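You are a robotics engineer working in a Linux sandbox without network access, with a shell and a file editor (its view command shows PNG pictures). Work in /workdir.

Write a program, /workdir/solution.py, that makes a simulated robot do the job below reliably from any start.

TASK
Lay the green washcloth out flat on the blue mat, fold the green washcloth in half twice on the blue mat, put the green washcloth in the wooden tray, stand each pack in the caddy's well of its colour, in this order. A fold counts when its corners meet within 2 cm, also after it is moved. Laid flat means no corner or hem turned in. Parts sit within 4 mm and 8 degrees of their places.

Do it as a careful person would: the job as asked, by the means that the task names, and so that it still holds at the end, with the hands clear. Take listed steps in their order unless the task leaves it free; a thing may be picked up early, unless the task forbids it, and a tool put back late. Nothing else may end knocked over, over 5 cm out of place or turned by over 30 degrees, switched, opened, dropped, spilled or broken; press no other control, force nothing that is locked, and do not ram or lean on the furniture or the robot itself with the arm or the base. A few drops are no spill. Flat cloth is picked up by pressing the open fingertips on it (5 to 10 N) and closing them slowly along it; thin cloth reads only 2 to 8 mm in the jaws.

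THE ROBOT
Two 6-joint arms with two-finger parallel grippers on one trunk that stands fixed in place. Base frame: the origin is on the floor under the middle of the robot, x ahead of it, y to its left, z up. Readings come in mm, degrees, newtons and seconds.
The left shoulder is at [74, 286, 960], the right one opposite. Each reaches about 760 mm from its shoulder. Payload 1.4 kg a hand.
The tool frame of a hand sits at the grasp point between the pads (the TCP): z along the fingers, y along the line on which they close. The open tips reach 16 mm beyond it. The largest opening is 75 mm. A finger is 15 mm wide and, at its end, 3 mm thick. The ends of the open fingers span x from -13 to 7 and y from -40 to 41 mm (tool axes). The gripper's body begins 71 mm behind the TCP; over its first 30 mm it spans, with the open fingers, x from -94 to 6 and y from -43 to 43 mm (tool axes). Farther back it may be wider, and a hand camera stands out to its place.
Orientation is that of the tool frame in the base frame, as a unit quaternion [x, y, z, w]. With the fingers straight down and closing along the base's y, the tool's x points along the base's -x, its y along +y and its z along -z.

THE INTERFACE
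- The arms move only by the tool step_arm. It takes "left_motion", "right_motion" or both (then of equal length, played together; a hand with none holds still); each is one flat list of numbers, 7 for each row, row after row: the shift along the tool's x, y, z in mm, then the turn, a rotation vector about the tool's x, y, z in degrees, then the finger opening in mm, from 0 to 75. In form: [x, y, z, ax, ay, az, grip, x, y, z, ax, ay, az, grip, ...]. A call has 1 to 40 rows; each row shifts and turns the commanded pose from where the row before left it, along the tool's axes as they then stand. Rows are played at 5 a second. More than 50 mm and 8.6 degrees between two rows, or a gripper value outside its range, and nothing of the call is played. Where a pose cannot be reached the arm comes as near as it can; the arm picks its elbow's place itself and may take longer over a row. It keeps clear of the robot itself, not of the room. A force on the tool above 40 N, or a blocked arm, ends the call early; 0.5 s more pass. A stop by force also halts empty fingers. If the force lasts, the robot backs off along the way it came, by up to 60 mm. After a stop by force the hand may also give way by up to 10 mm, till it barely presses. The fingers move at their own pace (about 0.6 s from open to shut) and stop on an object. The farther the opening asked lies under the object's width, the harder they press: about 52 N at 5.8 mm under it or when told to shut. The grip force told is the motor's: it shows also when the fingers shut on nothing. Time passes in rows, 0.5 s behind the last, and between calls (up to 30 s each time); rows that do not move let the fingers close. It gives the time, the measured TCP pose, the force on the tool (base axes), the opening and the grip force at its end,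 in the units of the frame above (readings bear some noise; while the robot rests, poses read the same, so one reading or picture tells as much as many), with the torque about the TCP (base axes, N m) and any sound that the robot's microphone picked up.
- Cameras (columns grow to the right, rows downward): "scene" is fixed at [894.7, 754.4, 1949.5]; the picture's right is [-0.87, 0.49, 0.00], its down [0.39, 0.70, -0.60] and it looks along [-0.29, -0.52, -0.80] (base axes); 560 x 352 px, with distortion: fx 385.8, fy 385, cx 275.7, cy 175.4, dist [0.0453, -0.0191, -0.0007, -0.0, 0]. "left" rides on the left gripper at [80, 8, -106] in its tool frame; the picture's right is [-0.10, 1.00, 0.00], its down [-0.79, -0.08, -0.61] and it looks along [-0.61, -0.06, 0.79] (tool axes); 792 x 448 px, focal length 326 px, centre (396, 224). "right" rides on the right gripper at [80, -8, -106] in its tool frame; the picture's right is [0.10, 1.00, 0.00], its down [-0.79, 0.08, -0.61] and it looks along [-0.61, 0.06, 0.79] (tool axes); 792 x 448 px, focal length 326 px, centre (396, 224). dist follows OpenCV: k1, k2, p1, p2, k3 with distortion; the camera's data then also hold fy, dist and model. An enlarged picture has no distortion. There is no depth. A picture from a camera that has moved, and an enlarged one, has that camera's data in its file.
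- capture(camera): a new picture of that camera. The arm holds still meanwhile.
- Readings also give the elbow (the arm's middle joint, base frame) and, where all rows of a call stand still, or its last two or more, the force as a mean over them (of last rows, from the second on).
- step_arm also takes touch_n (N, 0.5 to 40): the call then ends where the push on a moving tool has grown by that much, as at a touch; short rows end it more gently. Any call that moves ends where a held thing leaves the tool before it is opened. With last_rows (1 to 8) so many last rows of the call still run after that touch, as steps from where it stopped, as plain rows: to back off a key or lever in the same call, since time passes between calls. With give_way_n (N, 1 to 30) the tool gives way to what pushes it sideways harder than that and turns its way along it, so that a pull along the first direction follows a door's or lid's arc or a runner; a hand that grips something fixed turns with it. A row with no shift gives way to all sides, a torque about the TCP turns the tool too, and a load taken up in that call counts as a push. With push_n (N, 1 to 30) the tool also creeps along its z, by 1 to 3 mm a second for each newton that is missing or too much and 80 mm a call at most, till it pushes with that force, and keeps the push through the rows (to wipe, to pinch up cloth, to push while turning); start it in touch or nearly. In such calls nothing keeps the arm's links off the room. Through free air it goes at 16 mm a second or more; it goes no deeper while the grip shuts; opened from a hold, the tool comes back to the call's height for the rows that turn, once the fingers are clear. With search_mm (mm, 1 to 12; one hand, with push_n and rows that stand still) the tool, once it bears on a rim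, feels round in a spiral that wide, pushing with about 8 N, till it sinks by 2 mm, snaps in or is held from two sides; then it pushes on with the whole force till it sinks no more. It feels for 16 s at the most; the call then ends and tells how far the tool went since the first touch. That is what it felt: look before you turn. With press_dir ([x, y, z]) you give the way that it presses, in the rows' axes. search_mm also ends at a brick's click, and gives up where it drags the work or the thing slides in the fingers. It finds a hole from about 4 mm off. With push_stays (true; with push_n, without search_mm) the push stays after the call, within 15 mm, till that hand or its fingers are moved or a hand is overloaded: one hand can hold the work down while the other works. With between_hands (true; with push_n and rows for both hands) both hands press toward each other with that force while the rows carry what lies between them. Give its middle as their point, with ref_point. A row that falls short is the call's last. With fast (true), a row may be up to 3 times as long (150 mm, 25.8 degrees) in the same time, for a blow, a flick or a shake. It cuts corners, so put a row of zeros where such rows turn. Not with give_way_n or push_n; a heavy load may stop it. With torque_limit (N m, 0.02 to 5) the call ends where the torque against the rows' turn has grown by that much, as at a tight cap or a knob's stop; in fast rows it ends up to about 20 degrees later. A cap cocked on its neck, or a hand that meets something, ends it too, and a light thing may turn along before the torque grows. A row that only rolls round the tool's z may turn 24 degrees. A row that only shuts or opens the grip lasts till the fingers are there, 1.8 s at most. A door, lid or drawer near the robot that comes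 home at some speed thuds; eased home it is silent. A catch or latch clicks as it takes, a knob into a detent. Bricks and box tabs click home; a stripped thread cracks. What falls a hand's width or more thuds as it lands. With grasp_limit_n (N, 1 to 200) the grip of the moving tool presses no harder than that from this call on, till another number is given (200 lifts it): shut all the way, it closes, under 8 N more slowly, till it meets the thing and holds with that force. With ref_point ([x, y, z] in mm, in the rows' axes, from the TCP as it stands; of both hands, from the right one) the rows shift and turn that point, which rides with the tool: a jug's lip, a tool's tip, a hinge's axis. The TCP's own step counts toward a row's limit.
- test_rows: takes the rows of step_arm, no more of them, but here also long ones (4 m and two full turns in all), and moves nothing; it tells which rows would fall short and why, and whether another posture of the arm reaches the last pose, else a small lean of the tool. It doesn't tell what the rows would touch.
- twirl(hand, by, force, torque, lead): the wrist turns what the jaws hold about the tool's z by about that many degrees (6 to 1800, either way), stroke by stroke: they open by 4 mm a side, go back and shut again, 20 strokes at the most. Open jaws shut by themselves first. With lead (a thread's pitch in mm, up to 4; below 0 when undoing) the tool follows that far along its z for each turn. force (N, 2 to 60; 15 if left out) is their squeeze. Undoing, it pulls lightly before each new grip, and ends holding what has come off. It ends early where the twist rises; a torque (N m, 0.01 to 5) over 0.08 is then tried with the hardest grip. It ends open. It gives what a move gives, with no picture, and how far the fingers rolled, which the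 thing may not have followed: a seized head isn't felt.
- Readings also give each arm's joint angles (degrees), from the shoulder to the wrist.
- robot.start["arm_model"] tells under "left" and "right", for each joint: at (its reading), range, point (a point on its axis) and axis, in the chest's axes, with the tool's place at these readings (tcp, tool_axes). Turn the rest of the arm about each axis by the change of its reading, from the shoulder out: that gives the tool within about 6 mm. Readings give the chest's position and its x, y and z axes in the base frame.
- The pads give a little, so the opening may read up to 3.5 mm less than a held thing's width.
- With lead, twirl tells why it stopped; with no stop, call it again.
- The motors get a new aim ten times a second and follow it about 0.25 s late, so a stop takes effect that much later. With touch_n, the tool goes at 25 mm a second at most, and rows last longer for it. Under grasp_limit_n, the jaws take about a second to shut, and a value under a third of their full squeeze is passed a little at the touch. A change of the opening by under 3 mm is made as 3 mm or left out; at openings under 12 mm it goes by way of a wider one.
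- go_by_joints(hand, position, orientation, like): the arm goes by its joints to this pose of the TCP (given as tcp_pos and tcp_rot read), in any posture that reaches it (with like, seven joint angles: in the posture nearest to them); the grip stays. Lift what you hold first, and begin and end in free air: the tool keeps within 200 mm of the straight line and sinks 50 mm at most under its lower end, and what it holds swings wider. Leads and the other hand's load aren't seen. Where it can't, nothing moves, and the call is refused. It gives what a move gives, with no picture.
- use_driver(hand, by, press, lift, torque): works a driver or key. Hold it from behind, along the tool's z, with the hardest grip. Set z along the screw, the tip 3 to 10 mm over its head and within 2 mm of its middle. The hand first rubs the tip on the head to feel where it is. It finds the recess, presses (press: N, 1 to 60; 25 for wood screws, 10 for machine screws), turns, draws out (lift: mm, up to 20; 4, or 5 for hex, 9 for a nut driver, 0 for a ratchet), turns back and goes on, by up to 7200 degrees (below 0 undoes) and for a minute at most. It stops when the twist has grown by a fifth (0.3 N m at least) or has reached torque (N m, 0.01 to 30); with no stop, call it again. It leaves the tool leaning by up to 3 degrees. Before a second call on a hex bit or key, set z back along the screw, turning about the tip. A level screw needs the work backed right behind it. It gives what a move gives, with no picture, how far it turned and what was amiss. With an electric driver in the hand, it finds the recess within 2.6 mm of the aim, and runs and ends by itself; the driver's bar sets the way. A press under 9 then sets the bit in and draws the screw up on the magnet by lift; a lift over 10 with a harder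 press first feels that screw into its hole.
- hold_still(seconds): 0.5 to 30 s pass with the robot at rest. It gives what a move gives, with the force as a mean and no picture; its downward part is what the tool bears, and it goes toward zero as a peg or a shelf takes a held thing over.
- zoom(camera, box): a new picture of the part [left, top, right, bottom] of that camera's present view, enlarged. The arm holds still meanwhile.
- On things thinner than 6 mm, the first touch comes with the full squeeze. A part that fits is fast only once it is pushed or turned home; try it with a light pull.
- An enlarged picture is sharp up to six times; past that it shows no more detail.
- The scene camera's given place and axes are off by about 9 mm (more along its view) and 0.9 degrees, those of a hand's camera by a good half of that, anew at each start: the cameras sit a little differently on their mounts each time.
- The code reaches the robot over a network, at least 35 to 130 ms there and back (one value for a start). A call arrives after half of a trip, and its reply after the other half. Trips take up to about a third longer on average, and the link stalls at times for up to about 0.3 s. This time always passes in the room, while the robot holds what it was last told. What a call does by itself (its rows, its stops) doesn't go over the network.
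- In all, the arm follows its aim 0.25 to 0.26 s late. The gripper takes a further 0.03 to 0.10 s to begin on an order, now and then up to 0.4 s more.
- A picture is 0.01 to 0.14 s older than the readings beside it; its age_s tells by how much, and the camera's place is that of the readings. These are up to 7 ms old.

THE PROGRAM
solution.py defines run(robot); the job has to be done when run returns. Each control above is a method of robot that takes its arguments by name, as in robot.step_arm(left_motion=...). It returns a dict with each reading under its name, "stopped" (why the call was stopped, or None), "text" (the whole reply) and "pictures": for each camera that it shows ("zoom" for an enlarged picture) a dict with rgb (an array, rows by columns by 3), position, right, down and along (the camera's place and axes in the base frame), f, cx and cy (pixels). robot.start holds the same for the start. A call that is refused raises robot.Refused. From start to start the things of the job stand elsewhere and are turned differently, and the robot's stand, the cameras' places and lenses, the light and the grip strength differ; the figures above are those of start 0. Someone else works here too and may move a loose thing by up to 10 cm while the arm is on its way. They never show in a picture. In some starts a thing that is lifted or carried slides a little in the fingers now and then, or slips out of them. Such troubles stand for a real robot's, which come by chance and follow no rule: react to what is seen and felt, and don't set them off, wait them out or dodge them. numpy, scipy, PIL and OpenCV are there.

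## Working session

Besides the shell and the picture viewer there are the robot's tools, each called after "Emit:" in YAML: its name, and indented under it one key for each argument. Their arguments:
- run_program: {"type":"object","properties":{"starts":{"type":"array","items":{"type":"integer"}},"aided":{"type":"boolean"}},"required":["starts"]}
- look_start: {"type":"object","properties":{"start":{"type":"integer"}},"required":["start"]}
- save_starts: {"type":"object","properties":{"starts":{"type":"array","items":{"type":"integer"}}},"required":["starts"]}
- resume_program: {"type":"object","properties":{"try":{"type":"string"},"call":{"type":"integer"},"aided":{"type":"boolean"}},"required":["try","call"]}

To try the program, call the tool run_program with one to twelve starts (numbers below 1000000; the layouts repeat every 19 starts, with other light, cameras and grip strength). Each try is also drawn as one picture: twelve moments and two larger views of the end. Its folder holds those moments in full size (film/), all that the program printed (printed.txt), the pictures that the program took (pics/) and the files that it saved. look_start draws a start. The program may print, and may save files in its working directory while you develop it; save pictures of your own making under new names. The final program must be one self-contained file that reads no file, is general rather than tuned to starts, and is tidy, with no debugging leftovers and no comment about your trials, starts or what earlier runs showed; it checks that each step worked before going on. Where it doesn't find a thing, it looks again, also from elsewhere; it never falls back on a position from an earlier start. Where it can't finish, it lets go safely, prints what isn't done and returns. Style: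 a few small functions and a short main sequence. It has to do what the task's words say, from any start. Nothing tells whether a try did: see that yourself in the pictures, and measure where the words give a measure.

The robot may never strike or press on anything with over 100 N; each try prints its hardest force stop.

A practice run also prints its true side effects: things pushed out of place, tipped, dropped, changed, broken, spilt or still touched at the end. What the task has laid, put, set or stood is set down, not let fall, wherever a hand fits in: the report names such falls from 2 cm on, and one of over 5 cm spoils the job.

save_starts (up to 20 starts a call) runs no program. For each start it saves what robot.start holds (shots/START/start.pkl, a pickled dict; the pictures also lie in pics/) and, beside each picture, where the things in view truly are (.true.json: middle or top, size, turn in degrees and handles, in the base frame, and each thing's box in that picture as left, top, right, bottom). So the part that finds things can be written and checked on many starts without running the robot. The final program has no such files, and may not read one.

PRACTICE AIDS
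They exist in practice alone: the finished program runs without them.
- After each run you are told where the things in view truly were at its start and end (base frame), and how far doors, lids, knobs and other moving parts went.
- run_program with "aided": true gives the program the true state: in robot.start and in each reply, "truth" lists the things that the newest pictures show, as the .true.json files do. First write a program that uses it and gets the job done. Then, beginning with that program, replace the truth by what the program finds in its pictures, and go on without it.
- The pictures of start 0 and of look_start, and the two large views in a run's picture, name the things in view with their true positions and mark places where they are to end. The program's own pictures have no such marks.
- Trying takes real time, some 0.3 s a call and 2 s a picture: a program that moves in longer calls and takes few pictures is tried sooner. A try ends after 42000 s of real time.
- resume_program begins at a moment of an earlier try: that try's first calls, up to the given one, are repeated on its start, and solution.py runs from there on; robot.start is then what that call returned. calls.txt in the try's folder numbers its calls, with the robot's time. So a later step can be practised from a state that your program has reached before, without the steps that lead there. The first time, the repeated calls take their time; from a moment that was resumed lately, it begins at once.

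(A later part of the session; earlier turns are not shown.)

View /tmp/b1.png

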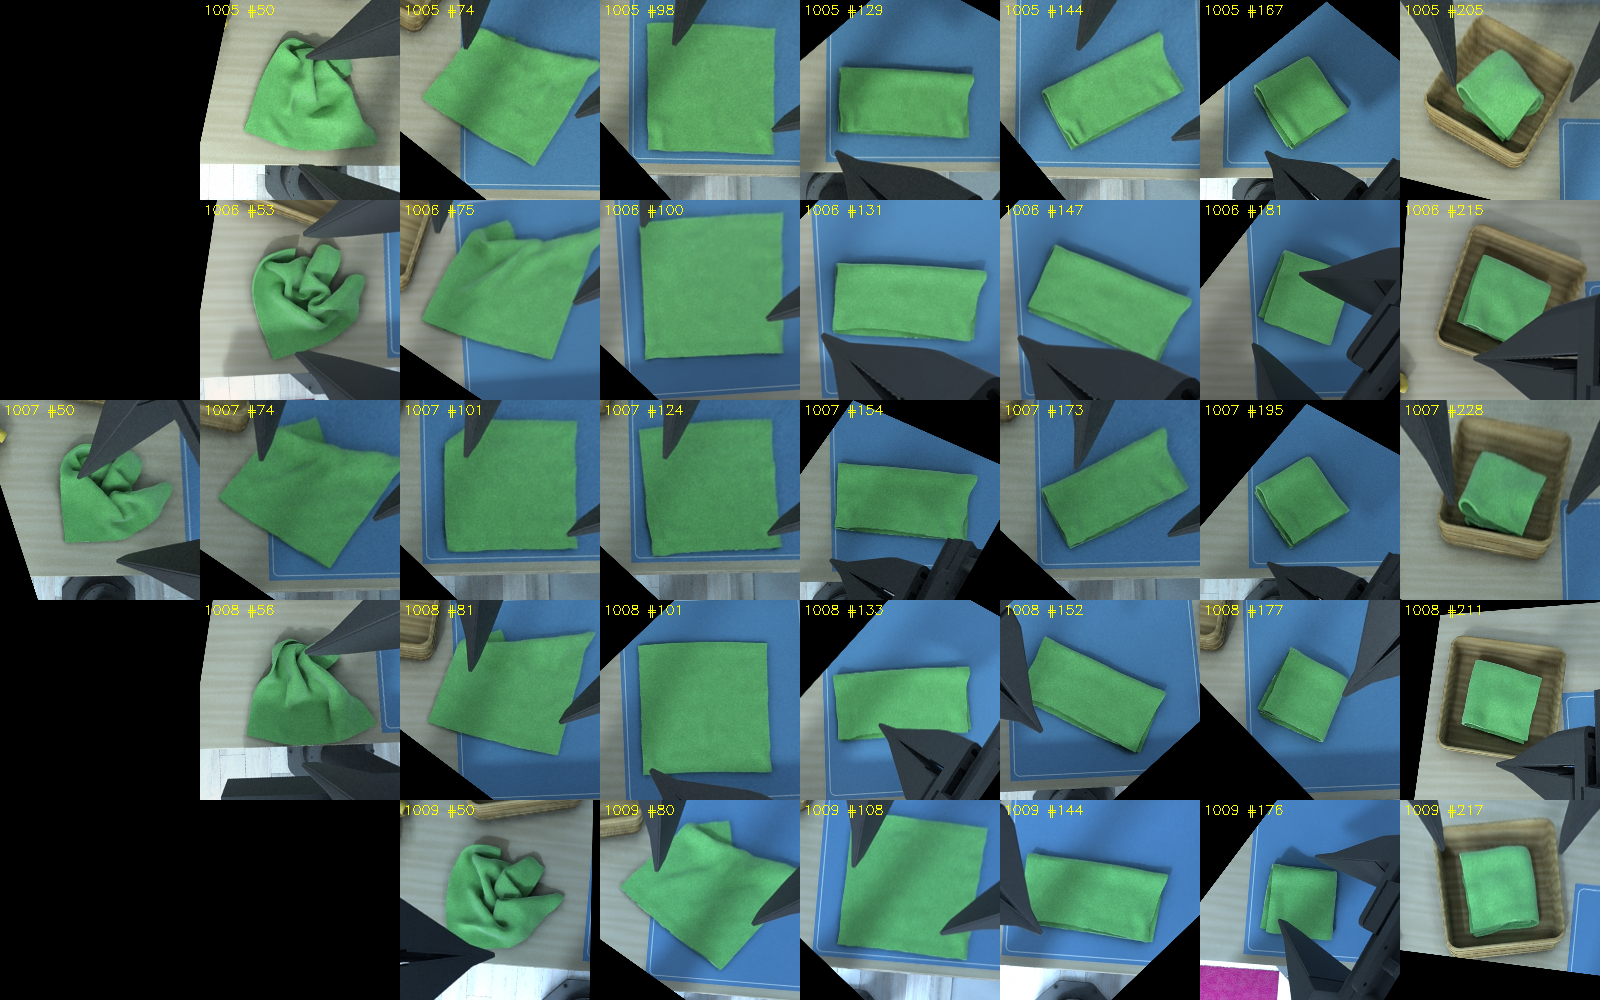

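View /tmp/b2.png

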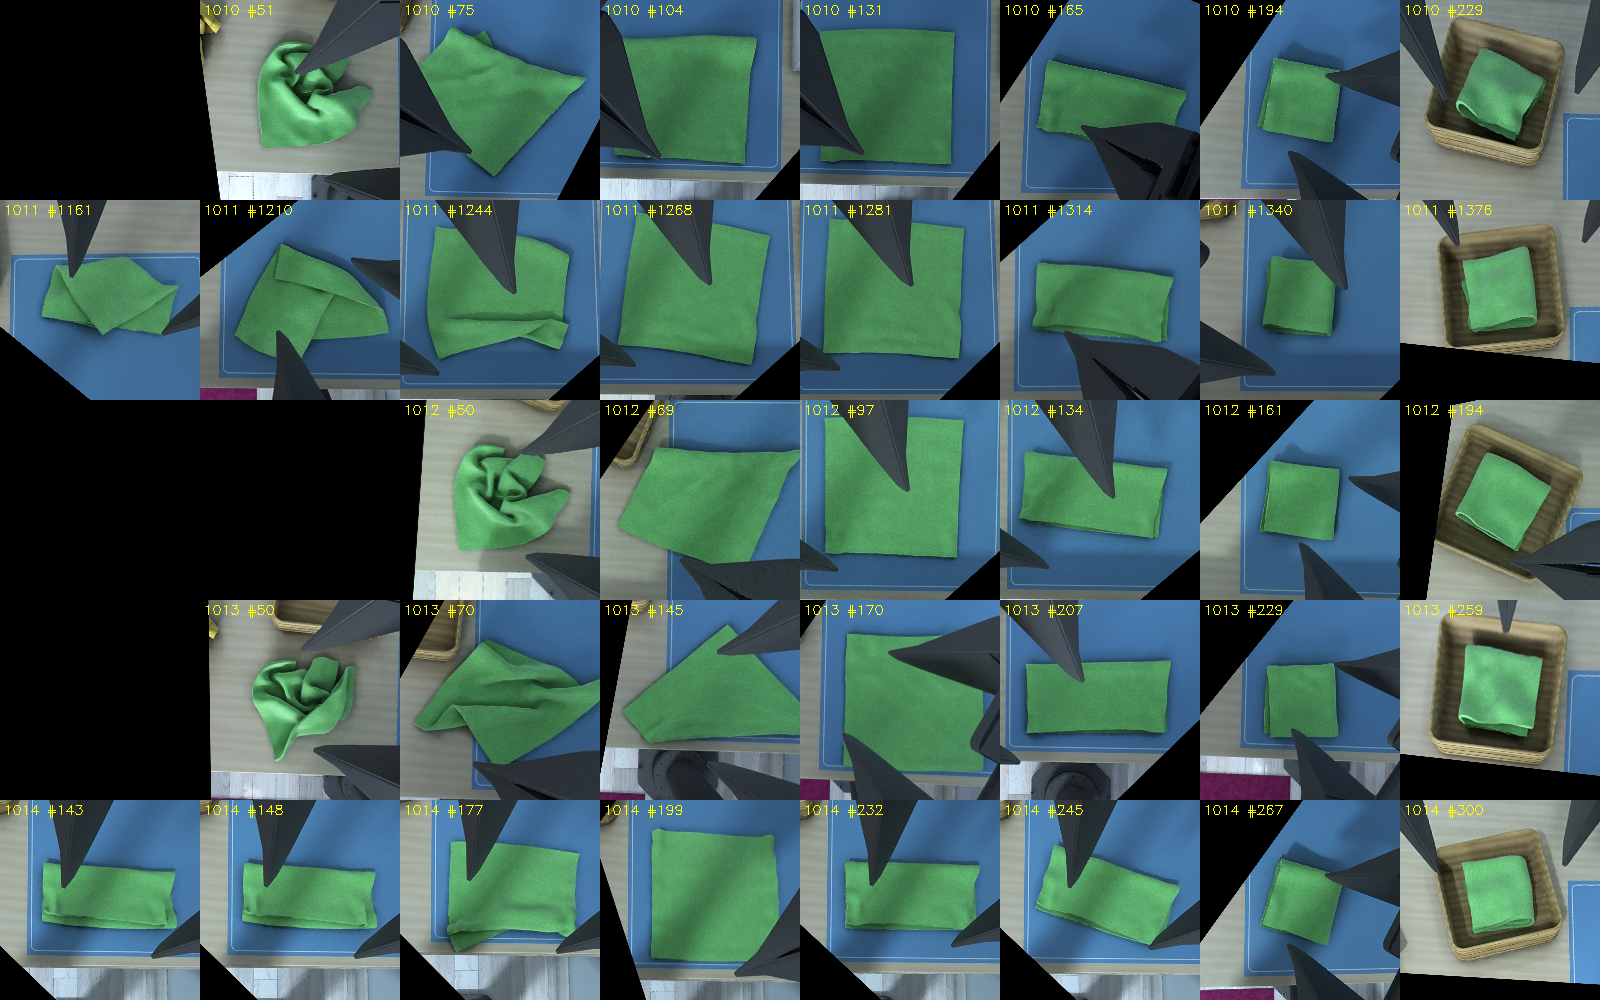

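```bash
cd /workdir && cmp solution.py runs/129_start1014/solution.py && echo identical; grep -n -E "open\(|pickle|truth|imread|imwrite|np\.load|import " solution.py
```

```text
identical
5:import functools
6:import itertools
8:import cv2
9:import numpy as np
10:from scipy.ndimage import map_coordinates, minimum_filter1d
11:from scipy.optimize import least_squares
12:from scipy.spatial import cKDTree
13:from scipy.spatial.transform import Rotation
```

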